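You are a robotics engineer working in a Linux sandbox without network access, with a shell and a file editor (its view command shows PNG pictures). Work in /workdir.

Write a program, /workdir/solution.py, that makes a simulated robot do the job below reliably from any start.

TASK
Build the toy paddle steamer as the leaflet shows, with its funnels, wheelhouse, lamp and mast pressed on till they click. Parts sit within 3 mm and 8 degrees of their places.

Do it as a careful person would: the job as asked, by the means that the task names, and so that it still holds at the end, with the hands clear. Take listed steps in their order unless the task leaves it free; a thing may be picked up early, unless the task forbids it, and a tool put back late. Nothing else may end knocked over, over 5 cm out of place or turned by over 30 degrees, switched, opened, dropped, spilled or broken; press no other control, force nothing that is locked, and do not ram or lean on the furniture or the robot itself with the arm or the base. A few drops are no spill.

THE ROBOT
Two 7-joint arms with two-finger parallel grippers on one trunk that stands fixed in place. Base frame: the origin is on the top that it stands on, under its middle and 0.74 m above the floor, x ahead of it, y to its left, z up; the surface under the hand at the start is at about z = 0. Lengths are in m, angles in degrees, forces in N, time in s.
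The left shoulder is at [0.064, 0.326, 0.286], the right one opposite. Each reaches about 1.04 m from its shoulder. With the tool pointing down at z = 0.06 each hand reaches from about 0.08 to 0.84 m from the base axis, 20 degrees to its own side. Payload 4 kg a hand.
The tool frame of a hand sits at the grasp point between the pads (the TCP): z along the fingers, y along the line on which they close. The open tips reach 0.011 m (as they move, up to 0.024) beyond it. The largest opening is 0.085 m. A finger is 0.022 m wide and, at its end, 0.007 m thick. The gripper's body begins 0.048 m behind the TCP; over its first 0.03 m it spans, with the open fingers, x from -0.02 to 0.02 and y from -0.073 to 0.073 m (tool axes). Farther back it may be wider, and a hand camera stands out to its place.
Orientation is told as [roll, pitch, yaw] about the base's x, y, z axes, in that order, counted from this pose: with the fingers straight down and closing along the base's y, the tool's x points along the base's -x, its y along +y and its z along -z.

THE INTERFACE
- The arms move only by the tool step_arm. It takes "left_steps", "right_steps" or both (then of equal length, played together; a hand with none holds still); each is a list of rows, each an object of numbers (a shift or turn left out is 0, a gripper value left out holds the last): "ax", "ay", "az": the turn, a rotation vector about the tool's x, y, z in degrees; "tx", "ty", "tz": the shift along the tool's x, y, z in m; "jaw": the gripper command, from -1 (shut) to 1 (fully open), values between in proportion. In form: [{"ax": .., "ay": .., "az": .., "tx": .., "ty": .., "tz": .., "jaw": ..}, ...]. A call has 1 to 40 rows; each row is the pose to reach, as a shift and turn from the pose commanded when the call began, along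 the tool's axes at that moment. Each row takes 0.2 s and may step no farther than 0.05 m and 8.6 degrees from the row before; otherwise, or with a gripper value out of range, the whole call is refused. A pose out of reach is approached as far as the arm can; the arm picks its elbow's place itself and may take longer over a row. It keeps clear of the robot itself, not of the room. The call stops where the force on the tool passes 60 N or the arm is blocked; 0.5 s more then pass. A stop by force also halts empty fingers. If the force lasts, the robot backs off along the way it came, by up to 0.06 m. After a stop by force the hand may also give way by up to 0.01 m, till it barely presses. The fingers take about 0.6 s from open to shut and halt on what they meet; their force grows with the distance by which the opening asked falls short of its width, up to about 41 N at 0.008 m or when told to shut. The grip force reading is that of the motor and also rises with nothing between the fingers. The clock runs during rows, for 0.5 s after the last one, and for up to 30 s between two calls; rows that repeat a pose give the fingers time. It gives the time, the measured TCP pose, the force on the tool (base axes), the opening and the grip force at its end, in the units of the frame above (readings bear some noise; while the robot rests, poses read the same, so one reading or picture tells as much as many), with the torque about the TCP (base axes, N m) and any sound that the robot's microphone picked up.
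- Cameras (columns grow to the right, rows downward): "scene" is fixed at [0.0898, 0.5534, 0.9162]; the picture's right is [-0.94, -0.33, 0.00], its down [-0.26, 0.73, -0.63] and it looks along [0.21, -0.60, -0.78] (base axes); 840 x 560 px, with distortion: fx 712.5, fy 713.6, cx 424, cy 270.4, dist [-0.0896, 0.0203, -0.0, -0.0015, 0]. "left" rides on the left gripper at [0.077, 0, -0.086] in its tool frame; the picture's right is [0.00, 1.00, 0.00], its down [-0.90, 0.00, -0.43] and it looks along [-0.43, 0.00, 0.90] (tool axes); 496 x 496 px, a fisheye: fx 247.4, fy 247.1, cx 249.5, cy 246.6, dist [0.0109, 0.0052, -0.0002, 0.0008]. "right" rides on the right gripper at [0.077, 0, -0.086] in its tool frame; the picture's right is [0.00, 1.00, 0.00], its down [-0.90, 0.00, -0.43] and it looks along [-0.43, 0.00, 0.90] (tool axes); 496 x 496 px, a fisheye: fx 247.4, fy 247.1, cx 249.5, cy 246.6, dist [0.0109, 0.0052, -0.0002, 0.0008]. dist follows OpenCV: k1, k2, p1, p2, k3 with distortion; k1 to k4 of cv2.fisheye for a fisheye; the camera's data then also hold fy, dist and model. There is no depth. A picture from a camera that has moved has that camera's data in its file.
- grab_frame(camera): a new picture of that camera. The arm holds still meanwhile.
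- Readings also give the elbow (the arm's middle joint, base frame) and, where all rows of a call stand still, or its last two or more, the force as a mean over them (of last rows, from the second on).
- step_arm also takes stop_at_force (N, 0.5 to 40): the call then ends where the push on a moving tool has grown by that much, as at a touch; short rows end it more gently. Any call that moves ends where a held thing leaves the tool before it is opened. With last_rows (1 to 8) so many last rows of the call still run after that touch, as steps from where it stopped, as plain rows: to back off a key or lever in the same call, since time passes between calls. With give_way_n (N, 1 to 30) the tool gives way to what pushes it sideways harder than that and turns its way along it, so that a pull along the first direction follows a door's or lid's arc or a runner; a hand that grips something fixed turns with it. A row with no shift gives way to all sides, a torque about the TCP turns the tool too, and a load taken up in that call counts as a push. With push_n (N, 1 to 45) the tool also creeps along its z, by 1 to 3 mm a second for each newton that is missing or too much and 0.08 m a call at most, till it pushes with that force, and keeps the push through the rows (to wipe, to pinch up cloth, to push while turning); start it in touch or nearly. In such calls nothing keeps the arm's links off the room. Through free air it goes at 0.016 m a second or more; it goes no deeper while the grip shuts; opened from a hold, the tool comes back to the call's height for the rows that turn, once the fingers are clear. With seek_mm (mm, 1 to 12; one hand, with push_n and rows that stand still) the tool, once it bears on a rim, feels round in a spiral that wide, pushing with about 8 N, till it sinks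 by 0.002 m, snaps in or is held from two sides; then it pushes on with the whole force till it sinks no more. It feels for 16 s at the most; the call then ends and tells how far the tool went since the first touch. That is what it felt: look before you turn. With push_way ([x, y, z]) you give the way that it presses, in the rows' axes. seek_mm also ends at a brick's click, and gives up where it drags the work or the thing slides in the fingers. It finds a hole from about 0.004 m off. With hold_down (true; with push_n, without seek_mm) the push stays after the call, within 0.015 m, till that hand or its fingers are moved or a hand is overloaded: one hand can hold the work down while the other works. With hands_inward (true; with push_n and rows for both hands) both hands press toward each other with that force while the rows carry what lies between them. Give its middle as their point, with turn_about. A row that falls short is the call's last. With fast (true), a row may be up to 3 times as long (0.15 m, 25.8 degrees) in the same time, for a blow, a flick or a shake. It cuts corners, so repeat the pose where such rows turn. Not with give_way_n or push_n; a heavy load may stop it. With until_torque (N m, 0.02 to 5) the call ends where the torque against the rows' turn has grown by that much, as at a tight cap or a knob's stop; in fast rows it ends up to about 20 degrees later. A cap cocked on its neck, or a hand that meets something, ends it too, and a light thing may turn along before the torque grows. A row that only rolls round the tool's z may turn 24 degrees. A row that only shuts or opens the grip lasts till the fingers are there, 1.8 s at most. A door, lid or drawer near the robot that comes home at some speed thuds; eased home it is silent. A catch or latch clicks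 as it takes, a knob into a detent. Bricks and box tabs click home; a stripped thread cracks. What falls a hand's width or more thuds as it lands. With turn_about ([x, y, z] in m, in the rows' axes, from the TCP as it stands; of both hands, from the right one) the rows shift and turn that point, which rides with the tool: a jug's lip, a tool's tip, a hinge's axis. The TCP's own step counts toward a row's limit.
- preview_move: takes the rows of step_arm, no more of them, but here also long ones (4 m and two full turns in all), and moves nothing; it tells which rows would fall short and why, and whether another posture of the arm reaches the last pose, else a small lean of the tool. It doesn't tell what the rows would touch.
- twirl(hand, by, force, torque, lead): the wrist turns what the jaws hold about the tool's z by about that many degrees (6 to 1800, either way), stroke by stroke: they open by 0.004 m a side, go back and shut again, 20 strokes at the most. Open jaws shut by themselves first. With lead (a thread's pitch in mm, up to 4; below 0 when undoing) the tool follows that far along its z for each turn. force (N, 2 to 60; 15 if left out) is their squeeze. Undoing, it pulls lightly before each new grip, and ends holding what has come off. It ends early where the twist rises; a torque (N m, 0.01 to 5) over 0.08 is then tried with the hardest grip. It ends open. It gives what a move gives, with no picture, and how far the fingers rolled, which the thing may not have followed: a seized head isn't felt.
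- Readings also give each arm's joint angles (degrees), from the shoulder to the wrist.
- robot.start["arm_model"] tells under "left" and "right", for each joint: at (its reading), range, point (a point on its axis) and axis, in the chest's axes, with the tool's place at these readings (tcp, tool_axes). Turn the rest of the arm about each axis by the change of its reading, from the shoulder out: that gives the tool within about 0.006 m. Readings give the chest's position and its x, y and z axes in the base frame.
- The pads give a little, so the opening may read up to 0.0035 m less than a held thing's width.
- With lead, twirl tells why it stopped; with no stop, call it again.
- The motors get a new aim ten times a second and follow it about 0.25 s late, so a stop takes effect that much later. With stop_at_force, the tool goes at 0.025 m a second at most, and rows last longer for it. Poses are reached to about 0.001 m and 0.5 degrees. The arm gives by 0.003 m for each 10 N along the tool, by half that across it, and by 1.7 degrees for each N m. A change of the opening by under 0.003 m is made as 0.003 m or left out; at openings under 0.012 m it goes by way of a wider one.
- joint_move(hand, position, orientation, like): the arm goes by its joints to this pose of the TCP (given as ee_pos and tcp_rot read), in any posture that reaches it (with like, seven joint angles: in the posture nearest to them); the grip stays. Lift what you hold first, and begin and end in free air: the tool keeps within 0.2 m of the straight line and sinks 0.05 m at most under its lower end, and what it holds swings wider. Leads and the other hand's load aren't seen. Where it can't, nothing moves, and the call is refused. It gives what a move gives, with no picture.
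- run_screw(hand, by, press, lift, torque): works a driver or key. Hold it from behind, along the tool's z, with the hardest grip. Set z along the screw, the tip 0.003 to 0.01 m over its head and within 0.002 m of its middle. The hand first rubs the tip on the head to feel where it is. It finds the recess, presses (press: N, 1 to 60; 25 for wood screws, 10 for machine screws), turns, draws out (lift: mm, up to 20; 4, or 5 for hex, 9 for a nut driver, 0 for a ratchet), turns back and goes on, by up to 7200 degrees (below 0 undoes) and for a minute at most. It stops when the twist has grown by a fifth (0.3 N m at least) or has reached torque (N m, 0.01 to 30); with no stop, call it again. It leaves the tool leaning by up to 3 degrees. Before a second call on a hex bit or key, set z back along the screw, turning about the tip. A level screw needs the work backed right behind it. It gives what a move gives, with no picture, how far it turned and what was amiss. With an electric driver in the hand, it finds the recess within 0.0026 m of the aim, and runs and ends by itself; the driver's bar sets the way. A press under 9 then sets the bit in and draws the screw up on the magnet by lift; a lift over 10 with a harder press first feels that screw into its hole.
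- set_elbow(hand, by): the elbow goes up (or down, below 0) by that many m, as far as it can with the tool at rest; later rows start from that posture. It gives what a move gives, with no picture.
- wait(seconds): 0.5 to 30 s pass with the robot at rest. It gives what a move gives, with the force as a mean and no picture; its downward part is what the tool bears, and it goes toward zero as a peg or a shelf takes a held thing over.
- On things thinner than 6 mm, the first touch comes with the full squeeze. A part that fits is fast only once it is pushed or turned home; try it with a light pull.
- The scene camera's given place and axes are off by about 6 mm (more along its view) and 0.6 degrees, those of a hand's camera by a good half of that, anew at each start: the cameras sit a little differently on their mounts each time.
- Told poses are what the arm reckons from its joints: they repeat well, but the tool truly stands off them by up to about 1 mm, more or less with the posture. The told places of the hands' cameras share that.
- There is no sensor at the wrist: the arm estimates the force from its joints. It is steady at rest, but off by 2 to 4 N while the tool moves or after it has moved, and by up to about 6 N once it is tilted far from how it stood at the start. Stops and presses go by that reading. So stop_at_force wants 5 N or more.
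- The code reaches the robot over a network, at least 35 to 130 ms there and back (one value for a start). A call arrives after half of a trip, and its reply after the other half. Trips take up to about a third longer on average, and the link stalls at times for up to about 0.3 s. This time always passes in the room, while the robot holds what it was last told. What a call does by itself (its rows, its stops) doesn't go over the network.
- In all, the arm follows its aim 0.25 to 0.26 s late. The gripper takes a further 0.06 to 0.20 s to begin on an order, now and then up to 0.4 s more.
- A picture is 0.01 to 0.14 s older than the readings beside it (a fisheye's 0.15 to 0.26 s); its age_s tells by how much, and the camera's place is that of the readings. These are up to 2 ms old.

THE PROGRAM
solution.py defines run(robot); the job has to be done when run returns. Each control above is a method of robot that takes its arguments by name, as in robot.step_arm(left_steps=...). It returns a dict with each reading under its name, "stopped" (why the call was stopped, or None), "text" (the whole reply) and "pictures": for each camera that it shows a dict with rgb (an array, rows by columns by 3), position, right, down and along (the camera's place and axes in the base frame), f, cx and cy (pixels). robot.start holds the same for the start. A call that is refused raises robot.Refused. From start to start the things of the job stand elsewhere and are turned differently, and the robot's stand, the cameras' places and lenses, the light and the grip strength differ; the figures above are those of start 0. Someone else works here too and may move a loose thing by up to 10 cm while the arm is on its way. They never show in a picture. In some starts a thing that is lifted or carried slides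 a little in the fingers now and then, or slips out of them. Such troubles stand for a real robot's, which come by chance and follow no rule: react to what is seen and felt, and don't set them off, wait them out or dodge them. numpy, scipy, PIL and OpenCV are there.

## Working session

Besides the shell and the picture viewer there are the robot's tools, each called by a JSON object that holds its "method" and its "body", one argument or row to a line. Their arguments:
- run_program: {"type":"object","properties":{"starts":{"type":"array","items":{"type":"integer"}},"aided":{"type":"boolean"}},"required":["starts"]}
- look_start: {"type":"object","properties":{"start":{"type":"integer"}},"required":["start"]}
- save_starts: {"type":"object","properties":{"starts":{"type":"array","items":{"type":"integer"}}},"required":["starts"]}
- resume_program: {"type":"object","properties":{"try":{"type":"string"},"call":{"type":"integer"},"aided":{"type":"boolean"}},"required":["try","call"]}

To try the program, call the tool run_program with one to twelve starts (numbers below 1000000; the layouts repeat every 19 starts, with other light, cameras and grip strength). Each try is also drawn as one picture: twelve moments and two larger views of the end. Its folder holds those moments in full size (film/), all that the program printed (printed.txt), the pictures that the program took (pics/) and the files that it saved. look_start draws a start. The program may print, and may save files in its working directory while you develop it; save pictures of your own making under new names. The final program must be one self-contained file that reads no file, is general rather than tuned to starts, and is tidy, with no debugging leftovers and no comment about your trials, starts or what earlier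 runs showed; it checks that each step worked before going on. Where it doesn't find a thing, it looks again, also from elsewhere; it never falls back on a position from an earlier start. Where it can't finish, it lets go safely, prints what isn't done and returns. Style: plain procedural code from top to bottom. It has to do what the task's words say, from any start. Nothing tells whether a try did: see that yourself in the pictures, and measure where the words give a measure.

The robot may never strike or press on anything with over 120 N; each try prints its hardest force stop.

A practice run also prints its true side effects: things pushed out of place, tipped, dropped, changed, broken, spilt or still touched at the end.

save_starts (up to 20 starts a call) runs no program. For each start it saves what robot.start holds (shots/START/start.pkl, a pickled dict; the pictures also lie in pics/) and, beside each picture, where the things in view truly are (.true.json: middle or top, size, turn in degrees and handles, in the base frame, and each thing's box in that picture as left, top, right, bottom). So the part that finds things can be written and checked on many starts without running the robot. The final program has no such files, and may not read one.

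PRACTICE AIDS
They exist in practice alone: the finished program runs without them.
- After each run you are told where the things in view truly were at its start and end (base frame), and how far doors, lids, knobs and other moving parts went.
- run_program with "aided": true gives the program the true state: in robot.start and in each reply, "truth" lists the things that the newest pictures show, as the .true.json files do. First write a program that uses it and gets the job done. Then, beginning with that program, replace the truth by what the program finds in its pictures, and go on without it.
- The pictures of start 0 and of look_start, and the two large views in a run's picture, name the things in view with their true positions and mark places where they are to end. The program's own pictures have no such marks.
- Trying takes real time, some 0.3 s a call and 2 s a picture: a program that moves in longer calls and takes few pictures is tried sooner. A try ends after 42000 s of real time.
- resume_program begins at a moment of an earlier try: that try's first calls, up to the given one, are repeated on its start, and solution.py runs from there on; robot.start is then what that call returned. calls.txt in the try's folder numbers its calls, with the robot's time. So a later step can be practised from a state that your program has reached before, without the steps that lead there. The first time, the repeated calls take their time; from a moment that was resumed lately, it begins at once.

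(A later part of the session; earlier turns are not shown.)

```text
  held True 0.7 hull [-0.2  0.3 -0. ] [0.  0.  0.1] slid [-0.7 -0.2  0. ] [-0.2  1.8 -0.5] off [ 0.4  0.1 22.4] [-1.  -1.4  0. ]
    605 1369s/2986 r down 8 [ 356.7 -131.6  133. ] F [-1.  1.  1.] w9.9 el3
    606 1370s/2991 r down 4 [ 357.5 -131.3  125.6] F [-3.  0.  5.] w9.9 el2
  short 0.6
    607 1372s/3002 r press 6 [ 358.2 -131.5  122.8] F [-7. -6. 29.] w9.9 el3 {'heard': 'snap'}
    609 1374s/3015 r press 1 [ 358.8 -131.1  122.8] F [-1.  0.  7.] w9.9 el2
    615 1378s/3050 r true_up 2 [ 358.1 -131.4  122.9] F [0. 0. 5.] w9.9 el3
    620 1382s/3079 r true_up 2 [ 356.9 -131.3  122.9] F [1. 1. 4.] w9.9 el2
  aside [130.7  -0.2] yaws [-89.1, -89.5, -89.1]
    625 1386s/3107 r set_fingers 1 [ 356.1 -131.2  122.9] F [-1.  2. -0.] w15.2 el3
    626 1388s/3108 r rise 4 [ 355.2 -131.1  169.6] F [-2.  1. -2.] w15.2 el1
  seen mast True True 0.75 hull [-0.1  0.1 -0. ] [0. 0. 0.] off [ 0.1 -0.3 -0.2] [-0.3 -0.5  0. ]
STEP 17 flag call 630 MB 287
  plan flag (1.48, 'right', 0.006, 3, 0) 0.4s
    631 1395s/3118 r travel 13 [ 499.7 -349.2   71.5] F [-1.  1.  1.] w25.3 el50
  close 633 True 0.89 [ 495.2 -337.2   19. ] moved [ 0.3 -0.5  0. ] [-2.1 -1.6 -2.1]
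  plan flag (1.03, 'right', 0.006, 1, 0) 0.2s
    634 1403s/3130 r take 2 [ 500.  -348.1   61.3] F [-2.  2.  0.] w25.3 el60
    635 1404s/3132 r take 6 [ 500.3 -348.    36.5] F [-2.  1.  1.] w25.3 el57
    636 1406s/3134 r set_fingers 1 [ 500.3 -347.9   36.3] F [-2.  1.  1.] w13.2 el57
    637 1407s/3136 r rise 3 [ 499.8 -348.3   60.6] F [-1.  2. -1.] w13.2 el59
    638 1410s/3142 r travel 15 [ 354.6 -130.3  176.5] F [-2.  0.  1.] w13.2 el56
    641 1417s/3155 l look_across 17 [254.9   1.1 205.8] F [ 1. -2.  2.] w85.1 el11
  held True 0.67 hull [ 0.1  0.7 -0. ] [0.  0.  0.1] slid [ 0.3 -0.1  0.2] [ 0.2 -2.8  0.8] off [-0.6 -1.1 30.2] [-0.8  2.7 -0.7]
    644 1422s/3165 r down 7 [ 355.1 -129.5  164.6] F [-1.  2.  1.] w13.2 el61
    645 1423s/3171 r down 6 [ 355.6 -130.   146.1] F [-2.  2.  4.] w13.2 el64
  short -0.3
  aside [130.8  -0.7] yaws [-89.0, -89.6, -89.1]
    650 1427s/3190 r set_fingers 1 [ 355.  -129.8  145.2] F [-0.  2.  0.] w19.1 el65
    651 1429s/3192 r rise 4 [ 354.8 -129.3  195.5] F [-2.  2. -0.] w19.1 el54
  seen flag True True 0.84 hull [-0.1 -0.  -0. ] [ 0.  0. -0.] off [0.3 0.2 0.3] [ 0.4 -0.2 -0.2]
    656 1437s/3202 l park 18 [380.2 472.4 239.5] F [-1.  1. -0.] w85.1 el28
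    657 1440s/3205 r park 13 [ 379.2 -472.8  241.1] F [-2.  1.  1.] w19.1 el74
The steamer is built.

start 116: the program ran to its end; ended at 1104 s after 527 calls; force stops 0; side effects: none; picture: runs/017_start116/film.png
truly, at the start (base frame, m): paddle wheel axle middle [0.287, 0.212, 0.037], turned 105.0 degrees; main deck middle [0.405, -0.025, 0.025], turned -90.0 degrees; boat saloon middle [0.2, -0.02, 0.022], turned -90.0 degrees; upper deck middle [0.196, -0.345, 0.018], turned -145.0 degrees; funnel top middle [0.562, 0.345, 0.006], turned 47.0 degrees; funnel top middle [0.31, -0.384, 0.013], turned -7.0 degrees; wheelhouse roof middle [0.471, 0.298, 0.009], turned 73.0 degrees; lifeboat middle [0.226, -0.137, 0.016], turned -104.0 degrees; lifebuoy ring middle [0.205, 0.11, 0.014], turned -90.0 degrees; lifebuoy ring middle [0.296, -0.195, 0.014], turned -82.0 degrees; cargo barrel middle [0.498, -0.26, 0.01], turned -113.0 degrees; boat flag middle [0.171, -0.199, 0.019], turned -72.0 degrees; boat funnel middle [0.379, 0.169, 0.021], turned -159.0 degrees; boat funnel middle [0.387, -0.205, 0.021], turned -78.0 degrees; boat wheelhouse middle [0.391, 0.248, 0.024], turned -141.0 degrees; boat lamp middle [0.265, 0.318, 0.017], turned 155.0 degrees
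truly, at the end (base frame, m): paddle wheel axle middle [0.302, -0.004, 0.041], turned 90.0 degrees; main deck middle [0.305, -0.022, 0.065], turned -90.0 degrees; boat saloon middle [0.304, -0.003, 0.072], turned -90.0 degrees; upper deck middle [0.304, -0.004, 0.094], turned -90.0 degrees; funnel top middle [0.304, -0.025, 0.137], turned 0.0 degrees; funnel top middle [0.303, 0.018, 0.137], turned 121.0 degrees; wheelhouse roof middle [0.303, -0.06, 0.125], turned -2.0 degrees; lifeboat middle [0.304, 0.051, 0.101], turned -89.0 degrees; lifebuoy ring middle [0.303, 0.088, 0.064], turned -108.0 degrees; lifebuoy ring middle [0.303, 0.088, 0.073], turned 137.0 degrees; cargo barrel middle [0.305, -0.1, 0.069], turned -114.0 degrees; boat flag middle [0.305, -0.121, 0.129], turned -90.0 degrees; boat funnel middle [0.304, 0.019, 0.117], turned -44.0 degrees; boat funnel middle [0.305, -0.025, 0.117], turned -150.0 degrees; boat wheelhouse middle [0.303, -0.06, 0.116], turned -90.0 degrees; boat lamp middle [0.303, -0.06, 0.139], turned -57.0 degrees
 3 [ 306.4 -132.6  120.9] F [3. 0. 2.] w10.0 el20
  aside [130.6   0.6] yaws [-89.9, -89.7, -89.0]
    483 1032s/2460 r set_fingers 1 [ 306.1 -132.6  120.8] F [ 1.  1. -3.] w15.1 el20
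    484 1034s/2461 r rise 4 [ 304.9 -132.6  168.7] F [ 0.  3. -4.] w15.1 el17
  seen mast True True 0.79 hull [-0.2 -0.3  0. ] [-0.   0.   0.2] off [ 0.1 -0.  -0.6] [ 0.1 -0.7  0. ]
STEP 17 flag call 488 MB 287
  plan flag (1.72, 'right', 0.006, 30, 30) 0.4s
    489 1041s/2474 r travel 11 [ 174.  -203.7   72.8] F [-1.  1. -2.] w25.2 el54
  close 491 True 1.08 [ 171.3 -199.8   19. ] moved [0.4 0.  0. ] [0.  0.  1.7]
  plan flag (1.26, 'right', 0.006, 30, 30) 0.2s
    492 1046s/2486 r take 2 [ 174.7 -203.3   63. ] F [-1.  1. -2.] w25.2 el54
    493 1048s/2488 r take 5 [ 174.9 -203.2   39. ] F [ 0.  0. -2.] w25.2 el53
    494 1049s/2489 r set_fingers 1 [ 174.9 -203.2   39. ] F [ 0. -0. -2.] w13.2 el53
    495 1050s/2491 r rise 3 [ 174.5 -203.3   64.1] F [ 1.  1. -1.] w13.2 el55
    496 1054s/2499 l park 17 [379.3 472.7 239.9] F [ 1. -1.  2.] w85.2 el62
    497 1057s/2504 r travel 10 [ 308.2 -125.5  180.2] F [2. 1. 0.] w13.2 el39
    500 1068s/2525 l look_across 40 [270.7 124.4 211.4] F [ 1. -2.  2.] w85.2 el10
    501 1070s/2529 l look_across 8 [216.7  92.3 172.5] F [-0. -2.  2.] w85.2 el7
  held True 0.83 hull [ 0.1 -0.3  0. ] [-0.  0. -0.] slid [ 0.3 -0.   0.3] [-0.5 -0.3 -3.2] off [-0.2 -0.3 30.9] [-1.2  0.1  3.2]
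    504 1073s/2536 r line_up 1 [ 308.2 -126.   181.4] F [ 1. -1. -2.] w13.2 el36
  held True 1.18 hull [ 0.1 -0.1  0. ] [-0.  -0.   0.1] slid [ 1.1 -0.2 -1.2] [-1.2 -0.3 -3. ] off [-1.5  0.1 32.3] [-0.6 -0.1  3.3]
    509 1079s/2550 r line_up 1 [ 308.2 -128.5  180.2] F [-1.  1. -2.] w13.2 el35
  held True 1.2 hull [-0.1  0.   0. ] [-0.  -0.  -0.1] slid [ 0.2 -0.  -0.5] [-0.6 -0.1  0. ] off [ 0.6  0.6 31.5] [ 0.6 -0.3  0.4]
    514 1086s/2566 r down 7 [ 308.1 -127.6  167.5] F [ 1.  2. -3.] w13.2 el35
    515 1088s/2572 r down 6 [ 307.7 -127.7  149.1] F [2. 0. 2.] w13.2 el37
  short 0.3
  aside [130.6   0.6] yaws [-89.6, -89.4, -90.3]
    520 1091s/2595 r set_fingers 1 [ 307.8 -127.7  148. ] F [ 1.  2. -1.] w19.2 el37
    521 1092s/2596 r rise 4 [ 307.5 -127.9  198.5] F [ 2.  0. -4.] w19.2 el35
  seen flag True True 0.92 hull [0.1 0.1 0. ] [-0.   0.   0.1] off [-0.3 -0.1  0.1] [-0.6  0.3 -0.5]
    526 1100s/2606 l park 15 [379.8 472.8 240. ] F [-1. -3.  1.] w85.2 el57
    527 1104s/2610 r park 13 [ 379.7 -471.7  239.8] F [ 1.  2. -1.] w19.2 el13
The steamer is built.

start 117: the program ran to its end; ended at 1538 s after 692 calls; force stops 0; side effects: none; picture: runs/017_start117/film.png
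truly, at the start (base frame, m): paddle wheel axle middle [0.182, 0.216, 0.033], turned -59.0 degrees; main deck middle [0.455, -0.025, 0.025], turned -90.0 degrees; boat saloon middle [0.25, -0.02, 0.022], turned -90.0 degrees; upper deck middle [0.259, -0.33, 0.018], turned 158.0 degrees; funnel top middle [0.362, 0.328, 0.015], turned 148.0 degrees; funnel top middle [0.24, -0.245, 0.015], turned -141.0 degrees; wheelhouse roof middle [0.398, 0.205, 0.014], turned -31.0 degrees; lifeboat middle [0.255, -0.155, 0.016], turned -90.0 degrees; lifebuoy ring middle [0.284, 0.161, 0.014], turned 27.0 degrees; lifebuoy ring middle [0.39, -0.212, 0.014], turned 73.0 degrees; cargo barrel middle [0.489, -0.368, 0.019], turned 70.0 degrees; boat flag middle [0.574, -0.349, 0.01], turned -119.0 degrees; boat funnel middle [0.454, 0.144, 0.021], turned -150.0 degrees; boat funnel middle [0.253, -0.117, 0.021], turned 1.0 degrees; boat wheelhouse middle [0.59, 0.245, 0.015], turned -16.0 degrees; boat lamp middle [0.497, 0.285, 0.017], turned 132.0 degrees
truly, at the end (base frame, m): paddle wheel axle middle [0.353, -0.005, 0.041], turned -90.0 degrees; main deck middle [0.355, -0.023, 0.065], turned -89.0 degrees; boat saloon middle [0.354, -0.004, 0.072], turned -90.0 degrees; upper deck middle [0.354, -0.004, 0.094], turned -90.0 degrees; funnel top middle [0.354, -0.026, 0.137], turned 158.0 degrees; funnel top middle [0.354, 0.018, 0.137], turned 171.0 degrees; wheelhouse roof middle [0.354, -0.061, 0.125], turned 44.0 degrees; lifeboat middle [0.353, 0.051, 0.101], turned 91.0 degrees; lifebuoy ring middle [0.353, 0.088, 0.064], turned -22.0 degrees; lifebuoy ring middle [0.353, 0.087, 0.073], turned -15.0 degrees; cargo barrel middle [0.355, -0.102, 0.069], turned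 -78.0 degrees; boat flag middle [0.355, -0.122, 0.129], turned -88.0 degrees; boat funnel middle [0.355, -0.025, 0.117], turned 77.0 degrees; boat funnel middle [0.355, 0.019, 0.117], turned -150.0 degrees; boat wheelhouse middle [0.355, -0.06, 0.116], turned -89.0 degrees; boat lamp middle [0.355, -0.06, 0.139], turned -160.0 degrees
3 -132.9  121.5] F [-5. -5. 28.] w9.5 el5 {'heard': 'snap'}
    646 1456s/3038 r press 1 [ 357.6 -132.6  120.9] F [ 1. -3.  8.] w9.5 el5
  aside [130.8   0.5] yaws [-89.1, -88.8, -89.4]
    652 1462s/3081 r set_fingers 1 [ 357.6 -132.6  121. ] F [-0. -0. -1.] w15.3 el5
    653 1463s/3083 r rise 4 [ 355.9 -133.   167.5] F [-0. -2. -1.] w15.3 el5
  seen mast True True 0.74 hull [-0.2  0.2  0. ] [ 0.  -0.   0.1] off [0.4 0.2 0.4] [ 0.1 -0.4 -0. ]
STEP 17 flag call 657 MB 287
  plan flag (1.59, 'right', 0.006, 0, 0) 0.4s
    658 1472s/3094 r travel 15 [ 569.4 -359.    60.9] F [ 0. -2.  1.] w25.2 el8
  !start_afresh
    659 1477s/3099 l park 24 [234.5 633.2 239.2] F [ 2. -2.  1.] w85.3 el54
    660 1480s/3101 r park 11 [ 378.6 -472.8  240. ] F [ 1. -1.  1.] w25.2 el1
  plan flag (1.76, 'right', 0.006, 8, 8) 0.2s
    661 1486s/3107 r travel 25 [ 570.1 -362.1   65.2] F [ 2. -2.  0.] w25.2 el73
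  close 663 True 1.01 [ 575.4 -348.8   10. ] moved [ 0.8 -0.4 -0. ] [ 0.   0.  -0.3]
  plan flag (1.27, 'right', 0.006, 8, 8) 0.2s
    664 1491s/3114 r take 2 [ 569.2 -362.7   55.1] F [ 1. -2. -0.] w25.2 el73
    665 1493s/3116 r take 6 [ 569.5 -362.2   29.2] F [ 1. -3.  0.] w25.2 el72
    666 1494s/3118 r set_fingers 1 [ 569.4 -362.    29.3] F [ 1. -3.  0.] w13.3 el72
    667 1495s/3120 r rise 3 [ 569.2 -362.2   54.2] F [ 1. -2. -2.] w13.3 el73
    668 1499s/3127 r travel 15 [ 357.3 -135.3  180.1] F [ 1. -1. -1.] w13.3 el27
    671 1508s/3144 l look_across 25 [324.5 -22.8 186.9] F [3. 1. 0.] w85.3 el3
  held True 0.95 hull [0.6 0.8 0. ] [-0.  0. -0.] slid [-0.8 -0.3  0.9] [0.3 0.6 5.8] off [-0.9 -0.9 31.2] [-0.2 -0.7 -5.7]
    674 1511s/3152 r line_up 1 [ 358. -137.  181.] F [ 2. -0. -2.] w13.3 el25
  held True 0.9 hull [ 0.  -0.1 -0. ] [ 0. -0. -0.] slid [-0.6  0.4  0.1] [ 0.3 -0.4  1.9] off [ 0.  -0.8 32. ] [ 0.1  0.4 -1.7]
    679 1519s/3170 r down 8 [ 358.3 -136.3  167.3] F [ 1. -1. -1.] w13.3 el26
    680 1521s/3180 r down 6 [ 358.3 -137.1  148.7] F [ 0. -1.  2.] w13.3 el29
  short -0.1
  aside [130.8  -0.6] yaws [-89.0, -89.0, -89.5]
    685 1525s/3202 r set_fingers 1 [ 358.2 -137.   147.5] F [ 0. -1. -0.] w19.0 el29
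    686 1527s/3203 r rise 4 [ 358.1 -137.   197.9] F [ 0. -2.  0.] w19.0 el22
  seen flag True True 0.98 hull [-0.1 -0.  -0. ] [ 0. -0. -0.] off [ 0.3 -0.3  0. ] [-0.1  0.1  1.5]
    691 1535s/3213 l park 18 [379.9 473.1 239.3] F [ 2. -2. -2.] w85.3 el36
    692 1538s/3216 r park 13 [ 378.8 -473.   240. ] F [ 0. -0.  1.] w19.0 el46
The steamer is built.
```

```bash
cd /workdir && ls && ls src dev && wc -l src/* && ls runs 2>/dev/null | tail -30; python dev/ev.py '017*' | head -150
```

```text
data
dev
pics
runs
shots
solution.py
src
start0
tab.py
dev:
base.py
cal0.pkl
cal0.py
cal1.py
col0.py
col1.py
col2.py
dbg.py
det0.py
det1.py
dry.py
e1.py
e2.py
e3.py
e4.py
e5.py
ed.py
ev.py
leaf.py
lib.py
mk.py
mv.py
pad0.py
plan0.py
res0.py
res1.py
res2.py
res3.py
rp.py
sf.py
show.py
shp.py
shp1.py
shp2.py
white.py
wrap.py

src:
10_geometry.py
20_shapes.py
30_parts.py
40_robot.py
50_cameras.py
55_fitting.py
58_maps.py
60_finding.py
70_planning.py
80_moving.py
85_tracking.py
90_building.py
   83 src/10_geometry.py
   96 src/20_shapes.py
  141 src/30_parts.py
   85 src/40_robot.py
  109 src/50_cameras.py
   79 src/55_fitting.py
   61 src/58_maps.py
  307 src/60_finding.py
  221 src/70_planning.py
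  200 src/80_moving.py
  224 src/85_tracking.py
  270 src/90_building.py
 1876 total
008_start18
009_start0
010_start0
011_start0
012_start0
013_start0
014_start0
015_start0
016_start100
016_start101
016_start102
016_start103
016_start104
016_start105
016_start106
016_start107
016_start96
016_start97
016_start98
016_start99
017_start108
017_start109
017_start110
017_start111
017_start112
017_start113
017_start114
017_start115
017_start116
017_start117
== 017_start108 layout 13 1300s/2833
  [1 axle] 46 !set_down saloon
  [5 funnel] 160 down stopped: (left hand): the force on the tool changed by as much as was asked
  [5 funnel] 163 press silent F [-3. 2. 9.] w23.2 el23
  [5 funnel] 165 press silent F [-2. 0. 3.] w23.6 el24
  [6 funnel] 189 down stopped: (right hand): the force on the tool changed by as much as was aske
  [6 funnel] 193 press silent F [ 0. -1. 9.] w23.6 el9
  [9 wheelhouse] 249 close 251 True 1.09 [281.9 259.1 24. ] moved [ -0. -20.9 69.8] [ 2.4 0. -0. ]
  [9 wheelhouse] 267 down stopped: (right hand): the force on the tool changed by as much as was aske
  [9 wheelhouse] 270 press silent F [-1. 1. 11.] w34.0 el95
  [9 wheelhouse] 272 press silent F [-1. 2. 5.] w34.0 el95
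  [12 lamp] 332 !set_down lamp
  [12 lamp] 356 press silent F [ 0. -1. 8.] w15.6 el224
  [15 barrel] 418 held True 0.5 h[-0.1, 0.6] slid [-2.5 0.4 3.4] [-0. 3.8 0.1]
  [15 barrel] 424 held True 0.4 h[0.2, -0.1] slid [ 7.7 -0.5 -0.4] [ 0.1 15.3 -0.6]
  [15 barrel] 427 held True 0.99 h[-0.4, 0.2] slid [-4.9 -0.2 -5.1] [ -0.1 -18.9 0. ]
  [16 mast] 445 close 447 True 0.41 [ 483.9 -152.3 41. ] moved [102.7 109.9 -9. ] [ 0. 0. -0.]
  [16 mast] 448 close 450 True 0.54 [ 405. -281. 50.] moved [ -60.8 -138.2 9. ] [ 0. -0. 0.]
  [16 mast] 452 close 454 True 0.48 [ 483.9 -121.2 41. ] moved [104.3 144.4 -9. ] [-0. 0. -0.]
  [16 mast] 455 !forget mast
  [16 mast] 455 close 457 False 0.48 [ 483.9 -121.2 41. ] moved [ 0. -0. 0.] [-0. -0. 0.]
  [16 mast] 455 !survey_again
  [16 mast] 494 found 20s mast 0.67 [ 405 -280 50] 0
  [16 mast] 497 close 499 True 0.46 [ 483.9 -119.6 41. ] moved [ 86.6 156.9 -9. ] [-0. -0. 0.]
  [16 mast] 500 close 502 True 0.66 [ 404.7 -281. 50. ] moved [-162.3 -77.3 9. ] [-0. -0. -0.]
  [16 mast] 520 press silent F [ 1. 0. 10.] w10.0 el9
  [16 mast] 531 aside [130.8 -0.1] yaws [-90.2, -90.4, -89.8]
  [17 flag] 561 aside [130.6 -0.4] yaws [-89.6, -89.9, -90.6]
  [17 flag] 573 The steamer is built.
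== 017_start109 layout 14 1036s/2268
  [5 funnel] 143 down stopped: (left hand): the force on the tool changed by as much as was asked
  [5 funnel] 147 press silent F [-2. -1. 10.] w24.0 el132
  [5 funnel] 149 press silent F [-2. -3. 3.] w24.0 el131
  [6 funnel] 177 press silent F [-1. -3. 8.] w24.0 el228
  [9 wheelhouse] 231 travel left hand SHORT: row 12 (row 12: joint 6, 7 at its end (1 is at the shoulde
  [9 wheelhouse] 231 !start_afresh
  [9 wheelhouse] 251 down stopped: (right hand): the force on the tool changed by as much as was aske
  [9 wheelhouse] 254 press silent F [ 0. -1. 6.] w34.0 el240
  [12 lamp] 326 press silent F [ 1. -1. 12.] w15.5 el31
  [12 lamp] 328 press silent F [-0. -0. 4.] w15.5 el31
  [16 mast] 401 close 403 True 0.43 [ 532.3 -149.3 41. ] moved [103.6 110.5 -9. ] [-0. -0. 0.]
  [16 mast] 404 close 406 True 0.6 [ 455.7 -280.2 50. ] moved [ -77.8 -130.3 9. ] [ 0. -0. 0.]
  [16 mast] 423 press silent F [-1. -2. 10.] w10.0 el17
  [16 mast] 425 press silent F [ 1. -1. 3.] w10.0 el17
  [16 mast] 425 aside [130.7 0.3] yaws [-88.8, -88.6, -87.4]
  [17 flag] 453 aside [130.5 -0.2] yaws [-89.0, -89.0, -87.4]
  [17 flag] 465 The steamer is built.
== 017_start110 layout 15 1135s/2510
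  [2 main deck] 62 close 64 True 1.13 [412.3 36.8 25. ] moved [-61.1 6.8 -0. ] [ 0. -0. -0.1]
  [5 funnel] 149 down stopped: (left hand): the force on the tool changed by as much as was asked
  [5 funnel] 152 press silent F [-3. 1. 12.] w23.8 el68
  [5 funnel] 154 press silent F [-3. 2. 5.] w23.8 el68
  [6 funnel] 180 press silent F [-2. -0. 9.] w24.1 el8
  [6 funnel] 182 press silent F [-2. 1. 2.] w24.1 el8
  [9 wheelhouse] 240 !set_down wheelhouse
  [9 wheelhouse] 245 !survey_again
  [9 wheelhouse] 281 !forget mast
  [9 wheelhouse] 281 found 18s mast 0.62 [ 406 -281 50] 0
  [9 wheelhouse] 302 press silent F [ 1. -0. 14.] w34.0 el88
  [9 wheelhouse] 304 press silent F [ 0. -1. 6.] w34.0 el89
  [12 lamp] 377 press silent F [-4. -1. 6.] w15.8 el288
  [16 mast] 466 press silent F [ 2. -1. 7.] w9.9 el28
  [16 mast] 477 aside [130.9 0.3] yaws [-89.4, -89.5, -90.1]
  [17 flag] 503 aside [130.6 -0.1] yaws [-89.1, -89.3, -90.2]
  [17 flag] 515 The steamer is built.
== 017_start111 layout 16 1381s/2921
  [5 funnel] 141 down stopped: (left hand): the force on the tool changed by as much as was asked
  [5 funnel] 144 press silent F [1. 2. 8.] w23.6 el35
  [6 funnel] 168 down stopped: (right hand): the force on the tool changed by as much as was aske
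  [6 funnel] 171 press silent F [-0. -4. 8.] w23.6 el51
  [9 wheelhouse] 235 travel left hand SHORT: row 4 (row 4: joint 6 at its end (1 is at the shoulder); s
  [9 wheelhouse] 235 !start_afresh
  [9 wheelhouse] 237 travel left hand SHORT: row 1 (row 1: joint 6 at its end (1 is at the shoulder); s
  [9 wheelhouse] 237 !start_afresh
  [9 wheelhouse] 239 travel left hand SHORT: row 1 (row 1: joint 6 at its end (1 is at the shoulder); s
  [9 wheelhouse] 239 !start_afresh
  [9 wheelhouse] 241 travel left hand SHORT: row 1 (row 1: joint 6 at its end (1 is at the shoulder); s
  [9 wheelhouse] 241 !start_afresh
  [9 wheelhouse] 243 travel left hand SHORT: row 1 (row 1: joint 6 at its end (1 is at the shoulder); s
  [9 wheelhouse] 243 !start_afresh
  [9 wheelhouse] 244 !set_down wheelhouse
  [9 wheelhouse] 248 !survey_again
  [9 wheelhouse] 284 !forget mast
  [9 wheelhouse] 284 found 18s mast 0.65 [ 404 -281 50] 0
  [9 wheelhouse] 294 travel stopped: (right hand): the held thing left the tool; the commanded pose is 
  [9 wheelhouse] 296 !forget wheelhouse
  [9 wheelhouse] 296 !survey_again
  [9 wheelhouse] 332 !forget mast
  [9 wheelhouse] 332 found 25s wheelhouse 1.04 [331 133 26] 90; mast 0.71 [ 405 -280 50] 0
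  [9 wheelhouse] 343 !set_down wheelhouse
  [9 wheelhouse] 354 !set_down wheelhouse
  [9 wheelhouse] 378 press silent F [ 2. 1. 13.] w34.0 el104
  ...
  [17 flag] 595 aside [131.1 -0.5] yaws [-89.7, -90.0, -90.4]
  [17 flag] 607 The steamer is built.
== 017_start112 layout 17 1132s/2546
  [1 axle] 41 close 43 True 1.12 [210.9 34.8 22. ] moved [58.8 0.3 -0. ] [-0. 0. 3.2]
  [1 axle] 50 !set_down saloon
  [2 main deck] 86 travel stopped: (right hand): the held thing left the tool; the commanded pose is 
  [2 main deck] 88 !forget main deck
  [2 main deck] 88 !survey_again
  [2 main deck] 124 !forget mast
  [2 main deck] 124 found 23s main deck 1.09 [401 -29 25] 0; mast 0.64 [ 405 -280 50] 0
  [5 funnel] 208 down stopped: (left hand): the force on the tool changed by as much as was asked
  [5 funnel] 211 press silent F [-2. 1. 10.] w23.9 el153
  [5 funnel] 213 press silent F [-1. 1. 3.] w23.9 el151
  [6 funnel] 236 down stopped: (right hand): the force on the tool changed by as much as was aske
  [6 funnel] 239 press silent F [-2. -2. 11.] w23.6 el20
  [6 funnel] 241 press silent F [-1. -1. 4.] w23.6 el20
  [9 wheelhouse] 317 press silent F [ 0. -2. 10.] w33.8 el31
  [9 wheelhouse] 319 press silent F [1. 1. 4.] w33.8 el30
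  [12 lamp] 379 !set_down lamp
  [12 lamp] 402 press silent F [-0. 2. 7.] w16.0 el245
  [15 barrel] 465 held True 0.42 h[0.5, 0.3] slid [ 0.4 0.5 -0.5] [-0.1 -2.5 0.1]
  [16 mast] 489 down stopped: (right hand): the force on the tool changed by as much as was aske
  [16 mast] 492 press silent F [1. 1. 6.] w9.9 el10
  [16 mast] 492 aside [130.9 0.1] yaws [-89.5, -89.6, -89.0]
  [17 flag] 518 aside [130.9 -0.4] yaws [-88.9, -89.2, -89.2]
  [17 flag] 530 The steamer is built.
== 017_start113 layout 18 1261s/2971
  [2 main deck] 64 close 66 True 1.15 [401.3 41.7 25. ] moved [-65.6 -3.2 -0. ] [ 0. -0. 0.1]
  [4 upper deck] 120 travel stopped: (left hand): the held thing left the tool; the commanded pose is n
  [4 upper deck] 122 !forget upper deck
  [4 upper deck] 122 !survey_again
  [4 upper deck] 157 !forget barrel
  [4 upper deck] 157 !forget mast
  [4 upper deck] 157 found 36s upper deck 1.05 [ 242 -147 18] 0; barrel 0.79 [ 373 -408 10] 90; mast 0.70 [ 405 -280 50] 0
  [5 funnel] 196 down stopped: (left hand): the force on the tool changed by as much as was asked
  [5 funnel] 200 press silent F [ 2. 2. 10.] w23.6 el151
  [5 funnel] 202 press silent F [2. 1. 4.] w23.6 el150
  [6 funnel] 225 down stopped: (right hand): the force on the tool changed by as much as was aske
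  [6 funnel] 228 press silent F [-2. -3. 10.] w24.0 el56
  [6 funnel] 230 press silent F [-1. -2. 3.] w24.0 el56
  [7 funnel top] 253 down stopped: (left hand): the force on the tool changed by as much as was asked
  [9 wheelhouse] 297 down stopped: (right hand): the force on the tool changed by as much as was aske
  [9 wheelhouse] 297 short 8.2
  [9 wheelhouse] 312 press silent F [-3. -1. 11.] w34.0 el45
  [9 wheelhouse] 314 press silent F [-3. -0. 5.] w34.0 el44
  [10 roof] 337 down stopped: (left hand): the force on the tool changed by as much as was asked
  [11 lifeboat] 355 held True 0.77 h[-0.1, 0.1] slid [ 3.7 1.1 -0.3] [-0.4 -1. 3.7]
  [12 lamp] 382 !set_down lamp
  [12 lamp] 410 press silent F [-4. 0. 9.] w16.1 el181
  [12 lamp] 412 press silent F [-4. 0. 2.] w16.1 el180
  [14 white ring] 454 held True 0.74 h[0.1, -0.2] slid [-0.7 0.3 3.3] [ 0. -5.6 0.7]
  [16 mast] 510 press silent F [-2. -1. 25.] w9.6 el3
  [16 mast] 511 press silent F [-1. -3. 34.] w10.0 el3
  ...
  [17 flag] 559 aside [130.8 -0.8] yaws [-89.1, -89.6, -91.1]
  [17 flag] 571 The steamer is built.
== 017_start114 layout 0 1223s/2861
```

```bash
cd /workdir && cat src/90_building*
```

```text
# ---------------------------------------------------------------- taking a part and setting it down

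def holding(cell, thing):
    return "hand" in thing and abs(width_of(cell, thing["hand"]) - thing["width"]) < 6 * MM


def plan_step(cell, thing, step):
    """How to take a part: for its place on the boat if that can be done well, else to lay it handier first."""
    choices = [(goals_of(cell, step), True)] if thing["kind"] == STEPS[step][0] else []
    choices += [(goals, False) for goals in handy_lies(cell, thing) if thing.get("laid", 0) < 3]
    for budget, (goals, direct) in product((7.5, 18), choices):
        plan = plan_move(cell, thing, goals, budget)
        if plan:
            return dict(plan, direct=direct)
    return None


def hover_over(cell, thing, step):
    """Bring a hand over a part till a close picture bears the plan out. Gives that plan, or None."""
    plan = plan_step(cell, thing, step)
    if not plan:
        hand = "left" if centre_of(thing)[1] > 0 else "right"
        park(cell, OTHER[hand])
        view = look_across(cell, hand, cloud_of([thing])[::20], [])
        plan = plan_step(cell, thing, step) if look_closely(cell, thing, view) else None
    for _ in range(5):
        if not plan:
            forget(cell, thing)
            break
        hand, pick = plan["hand"], plan["pick"]
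        height = cloud_of([thing])[:, 2].max() - pick[2, 3] + 45 * MM
        if not travel(cell, hand, shift(height * Z) @ pick, plan["width"] + 2 * plan["play"]):
            start_afresh(cell, hand, pick)
            break
        view = look(cell, hand)
        if not look_closely(cell, thing, view):
            break
        check_neighbours(cell, thing, view)
        plan = plan_step(cell, thing, step)
        if plan and plan["hand"] == hand and np.all(np.less(gap(plan["pick"], pick), (10 * MM, 20))):
            return dict(plan, height=height)
    return None


def take(cell, thing, plan):
    """Go down to a part, grip it and lift it a little. True if it is in the hand."""
    hand, pick, opening = plan["hand"], plan["pick"], plan["width"] + 2 * plan["play"]
    move(cell, hand, [shift((plan["height"] - 10 * MM) * Z) @ pick] * 2, opening=opening)
    move(cell, hand, [pick], 5 * MM, stop_at_force=8)
    if gap(pose_of(cell, hand), pick)[0] < 2.5 * MM:
        set_fingers(cell, hand, plan["width"] - 10 * MM)
        thing.update(hand=hand, width=plan["width"], pick=pick)
        if holding(cell, thing):
            rise(cell, hand, 25 * MM, step=10 * MM)
            return holding(cell, thing)
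        del thing["hand"]
    cell["failures"].append((hand, pick))
    thing["views"] = []
    set_fingers(cell, hand, opening)
    rise(cell, hand, plan["height"])
    return False


def let_go(cell, thing):
    hand = thing.pop("hand")
    thing["views"] = []
    set_fingers(cell, hand, max(thing["width"], width_of(cell, hand)) + 2 * RELEASE)
    rise(cell, hand, 50 * MM, step=15 * MM)


def measure_in_hand(cell, thing, landmarks, sides):
    """Find how a held part sits in the fingers, and where the boat is, from both hands. False if it does not show."""
    hand, skin = thing["hand"], shape_of(thing["kind"])["skin"]
    views = [look(cell, hand)]
    points = np.vstack([apply(thing["pose"], skin[::len(skin) // 40]), landmarks])
    for _ in range(sides):
        views.append(look_across(cell, OTHER[hand], points, [view["told"][:3, 3] for view in views]))
    if not holding(cell, thing):
        return False
    pads, others, tries = pose_of(cell, hand) @ shift(0, 0, tip_reach(thing["width"]) - 5 * MM), without(cell, thing), []
    for x, z, tilt in product((0, -6, 6), (0, -6, 6), (0, -14, 14)):
        slid = dict(thing, pose=motion(pads, np.array([x * MM, 0, z * MM, 0, np.radians(tilt), 0])) @ thing["pose"])
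        fit(others, views, [freedom([slid], pads, (3, 1, 3), (1, 5, 3))], (8, 5, 3, 2))
        slid["score"] = presence(others, views, slid)
        tries.append((slid["score"] - min(0.12, np.divide(gap(slid["pose"], thing["pose"]), (0.08, 200)).sum()), slid))
    thing.update(max(tries, key=lambda entry: entry[0])[1])
    track_boat(cell, views)
    fit(cell, views, boat_freedoms(cell) + [freedom([thing], pads, (2, 0.7, 2), (0.7, 3, 2))], (3, 2, 2))
    return thing["score"] > 0.25


def set_down(cell, thing):
    """Lay a held part on a free spot of the board, or else back where it was taken."""
    hand = thing["hand"]
    releases = [best_release(cell, thing, goals) for goals in handy_lies(cell, thing)]
    for pose in [pose for pose, cost in releases if cost < 14] + [thing["pick"]]:
        if holding(cell, thing) and travel(cell, hand, shift(20 * MM * Z) @ pose):
            move(cell, hand, [shift(4 * MM * Z) @ pose, shift(MM * Z) @ pose, shift(-2 * MM * Z) @ pose], 3 * MM,
                 stop_at_force=6)
            break
    let_go(cell, thing)
    thing.update(pose=settle(cell, thing["kind"], thing["pose"]), laid=thing.get("laid", 0) + 1)


# ---------------------------------------------------------------- putting a part on the boat

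def line_up(cell, thing, step, sides):
    """Hold a part just over its peg, measure both in the same pictures, and give the tool pose that seats it."""
    hand, kind, depth = thing["hand"], thing["kind"], STEPS[step][4]
    above = shift(((depth + 7) * MM + 0.08 * shape_of(kind)["radius"]) * Z)
    seated = None
    for _ in range(5):
        if seated is None:
            seated, cost = best_release(cell, thing, goals_of(cell, step))
            if cost == np.inf or not holding(cell, thing):
                break
            if not travel(cell, hand, above @ seated):
                if holding(cell, thing):
                    start_afresh(cell, hand, seated)
                seated = None
                continue
        if not measure_in_hand(cell, thing, apply(place_of(cell, step), circle(20, depth, sides=12) * MM), sides):
            break
        goal = nearest_twin(kind, place_of(cell, step), thing["pose"])
        seated, cost = best_release(cell, thing, [goal])
        if cost == np.inf:
            seated = None
        elif np.all(np.less(gap(above @ goal, thing["pose"]), (4 * MM, 3))):
            return seated
        else:
            move(cell, hand, [above @ seated])
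    return None


def lower_onto_peg(cell, hand, seated, depth):
    """Let a held part down gently, and more firmly if it sticks on its peg. Gives how many mm short it stopped."""
    def down(heights, step, force):
        move(cell, hand, [shift(height * MM * Z) @ seated for height in heights], step * MM, stop_at_force=force)
        return (pose_of(cell, hand)[2, 3] - seated[2, 3]) / MM

    short = down((depth + 5, depth - 4), 2, 7)
    if short < depth - 2:
        short = down((3, 1, -1), 4, 7)
    return down((1, -1), 3, 12) if 2.5 < short < depth - 2 else short


def press(cell, hand):
    """Push straight down, harder and harder, till there is a click. Then take the push off."""
    for force in (30, 45):
        if not cell["clicked"]:
            move(cell, hand, [pose_of(cell, hand)] * 6, push_n=force, push_way=(-pose_of(cell, hand)[2, :3]).tolist())
    for _ in range(4):
        command(cell, "wait", seconds=0.5)
        push = cell["reading"][hand + "_wrist_force"][2]
        if push < 9:
            break
        move(cell, hand, [shift(0.3 * MM * push * Z) @ cell["aims"][hand]])
    return cell["clicked"]


def press_with_fingertips(cell, thing):
    """Press a part that stands on its peg home with the shut fingers."""
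    top = apply(thing["pose"], shape_of(thing["kind"])["corners"][:, 2].max() * Z)
    site = site_of(cell, thing, [thing["pose"]])
    poses = [shift(top + tip_reach(0) * Z) @ turn(Z, yaw) @ DOWN for yaw in range(0, 360, 30)]
    hand, pose = min(product(HANDS, poses), key=lambda choice: strain(*choice) + 6 * failed_at(cell, *choice)
                     + min(9, crowding(cell, site, choice[1], 0, np.zeros((1, 3)), 0)[0]))
    if travel(cell, hand, shift(12 * MM * Z) @ pose, 0):
        cell["clicked"] = False
        move(cell, hand, [shift(-2 * MM * Z) @ pose], 2 * MM, stop_at_force=7)
        thing.update(clicked=press(cell, hand), pressed=thing.get("pressed", 0) + 1)
        rise(cell, hand, 30 * MM)
    else:
        start_afresh(cell, hand, pose)


def true_up(cell, hand, step):
    """The decks can swivel a little on their posts. Steer them back onto the hull's middle line by a part at the bow."""
    for _ in range(3):
        fit(cell, [look(cell, either) for either in HANDS], boat_freedoms(cell))
        hull = cell["boat"][0]["pose"]
        aside = (inverse(hull) @ place_of(cell, step))[1, 3]
        if not 0.8 * MM < abs(aside) < 5 * MM:
            break
        move(cell, hand, [shift(-aside * hull[:3, 1]) @ cell["aims"][hand]], MM)


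def inspect(cell, thing, step, views):
    """Measure where a part sits that was let go over its peg. False if it does not show there."""
    track_boat(cell, views)
    place, others = nearest_twin(thing["kind"], place_of(cell, step), thing["pose"]), without(cell, thing)
    tries = [dict(thing, pose=pose, views=views) for pose in (place, thing["pose"])]
    for found, bonus in zip(tries, (0.05, 0)):
        fit(others, views, boat_freedoms(cell) + [freedom([found], found["pose"], 2, (1.5, 1.5, 5))])
        found["score"] = presence(others, views, found) + bonus
    thing.update(max(tries, key=SCORE))
    return thing["score"] > 0.35


def fit_part(cell, thing, step):
    """Put a held part over its peg, press it if it clicks, let go and look. It stays in the hand if it won't go on."""
    hand, (_, _, _, _, depth, clicks) = thing["hand"], STEPS[step]
    for attempt, (x, y) in enumerate(((0, 0), (0, 0), (0.9, 0.5), (-0.9, 0.5), (0, -1))):
        seated = line_up(cell, thing, step, 2 if attempt else 1)
        if seated is None:
            return
        cell["clicked"] = False
        short = lower_onto_peg(cell, hand, shift(x * MM, y * MM, 0) @ seated, depth)
        if not holding(cell, thing):
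            return
        if short < 2.5 or (short < depth - 3.5 and (attempt > 1 or shape_of(thing["kind"])["radius"] < 0.05)):
            thing["clicked"] = clicks and press(cell, hand)
            if thing["kind"] in ("mast", "flag"):
                true_up(cell, hand, step)
            let_go(cell, thing)
            if not inspect(cell, thing, step, [look(cell, either) for either in HANDS]) and not thing["clicked"]:
                forget(cell, thing)
            return
        rise(cell, hand, (depth + 6 - short) * MM, step=6 * MM)


def do_step(cell, step):
    """Get a step's part into its place, whatever happens to it on the way. True if it is there."""
    kind, _, _, _, depth, clicks = STEPS[step]
    cell["failures"], surveys, puzzled = [], 0, False
    for _ in range(16):
        thing = min(loose_parts(cell, [kind]), key=lambda thing: gap(thing["pose"], place_of(cell, step))[0],
                    default=None)
        if puzzled or not thing:
            surveys, puzzled = surveys + 1, False
            if surveys > 4:
                break
            survey_again(cell, 0.03 * turn(Z, 100 * surveys)[:3, 0] + 0.01 * Z)
        elif thing.get("clicked") or (in_place(cell, thing, step) and (not clicks or thing.get("pressed"))):
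            add_to_boat(cell, thing, step)
            return True
        elif clicks and in_place(cell, thing, step, (depth - 3) * MM):
            press_with_fingertips(cell, thing)
        else:
            thing = (in_the_way(cell, step) + [thing])[0]
            plan = hover_over(cell, thing, step)
            if plan and take(cell, thing, plan) and plan["direct"]:
                fit_part(cell, thing, step)
                puzzled = holding(cell, thing)
            if holding(cell, thing):
                set_down(cell, thing)
            elif "hand" in thing:
                let_go(cell, thing)
                forget(cell, thing)
    return False


def new_cell(robot):
    fixtures = [{"kind": "arm base", "pose": shift(shoulder_of(hand) * [1, 1, 0]), "halo": 8 * MM} for hand in HANDS]
    return {"robot": robot, "reading": robot.start, "board": None, "boat": {}, "failures": [], "clicked": False,
            "things": fixtures + [{"kind": "trunk", "pose": np.eye(4), "halo": 8 * MM}],
            "aims": {hand: tool_pose(robot.start, hand) for hand in HANDS},
            "greys": {}, "lenses": {}, "mounts": {hand: np.eye(4) for hand in HANDS}, "slack": 4}


def run(robot):
    cell = new_cell(robot)
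    if survey(cell, 0 * Z) or survey(cell, 0.03 * (Z - X)):
        for step in range(len(cell["boat"]), len(STEPS)):
            if not do_step(cell, step):
                break
    for hand in HANDS:
        park(cell, hand)
    missing = [kind for step, (kind, *_) in enumerate(STEPS) if step not in cell["boat"]]
    print("Not fitted: " + ", ".join(missing) if missing else "The steamer is built.")
```

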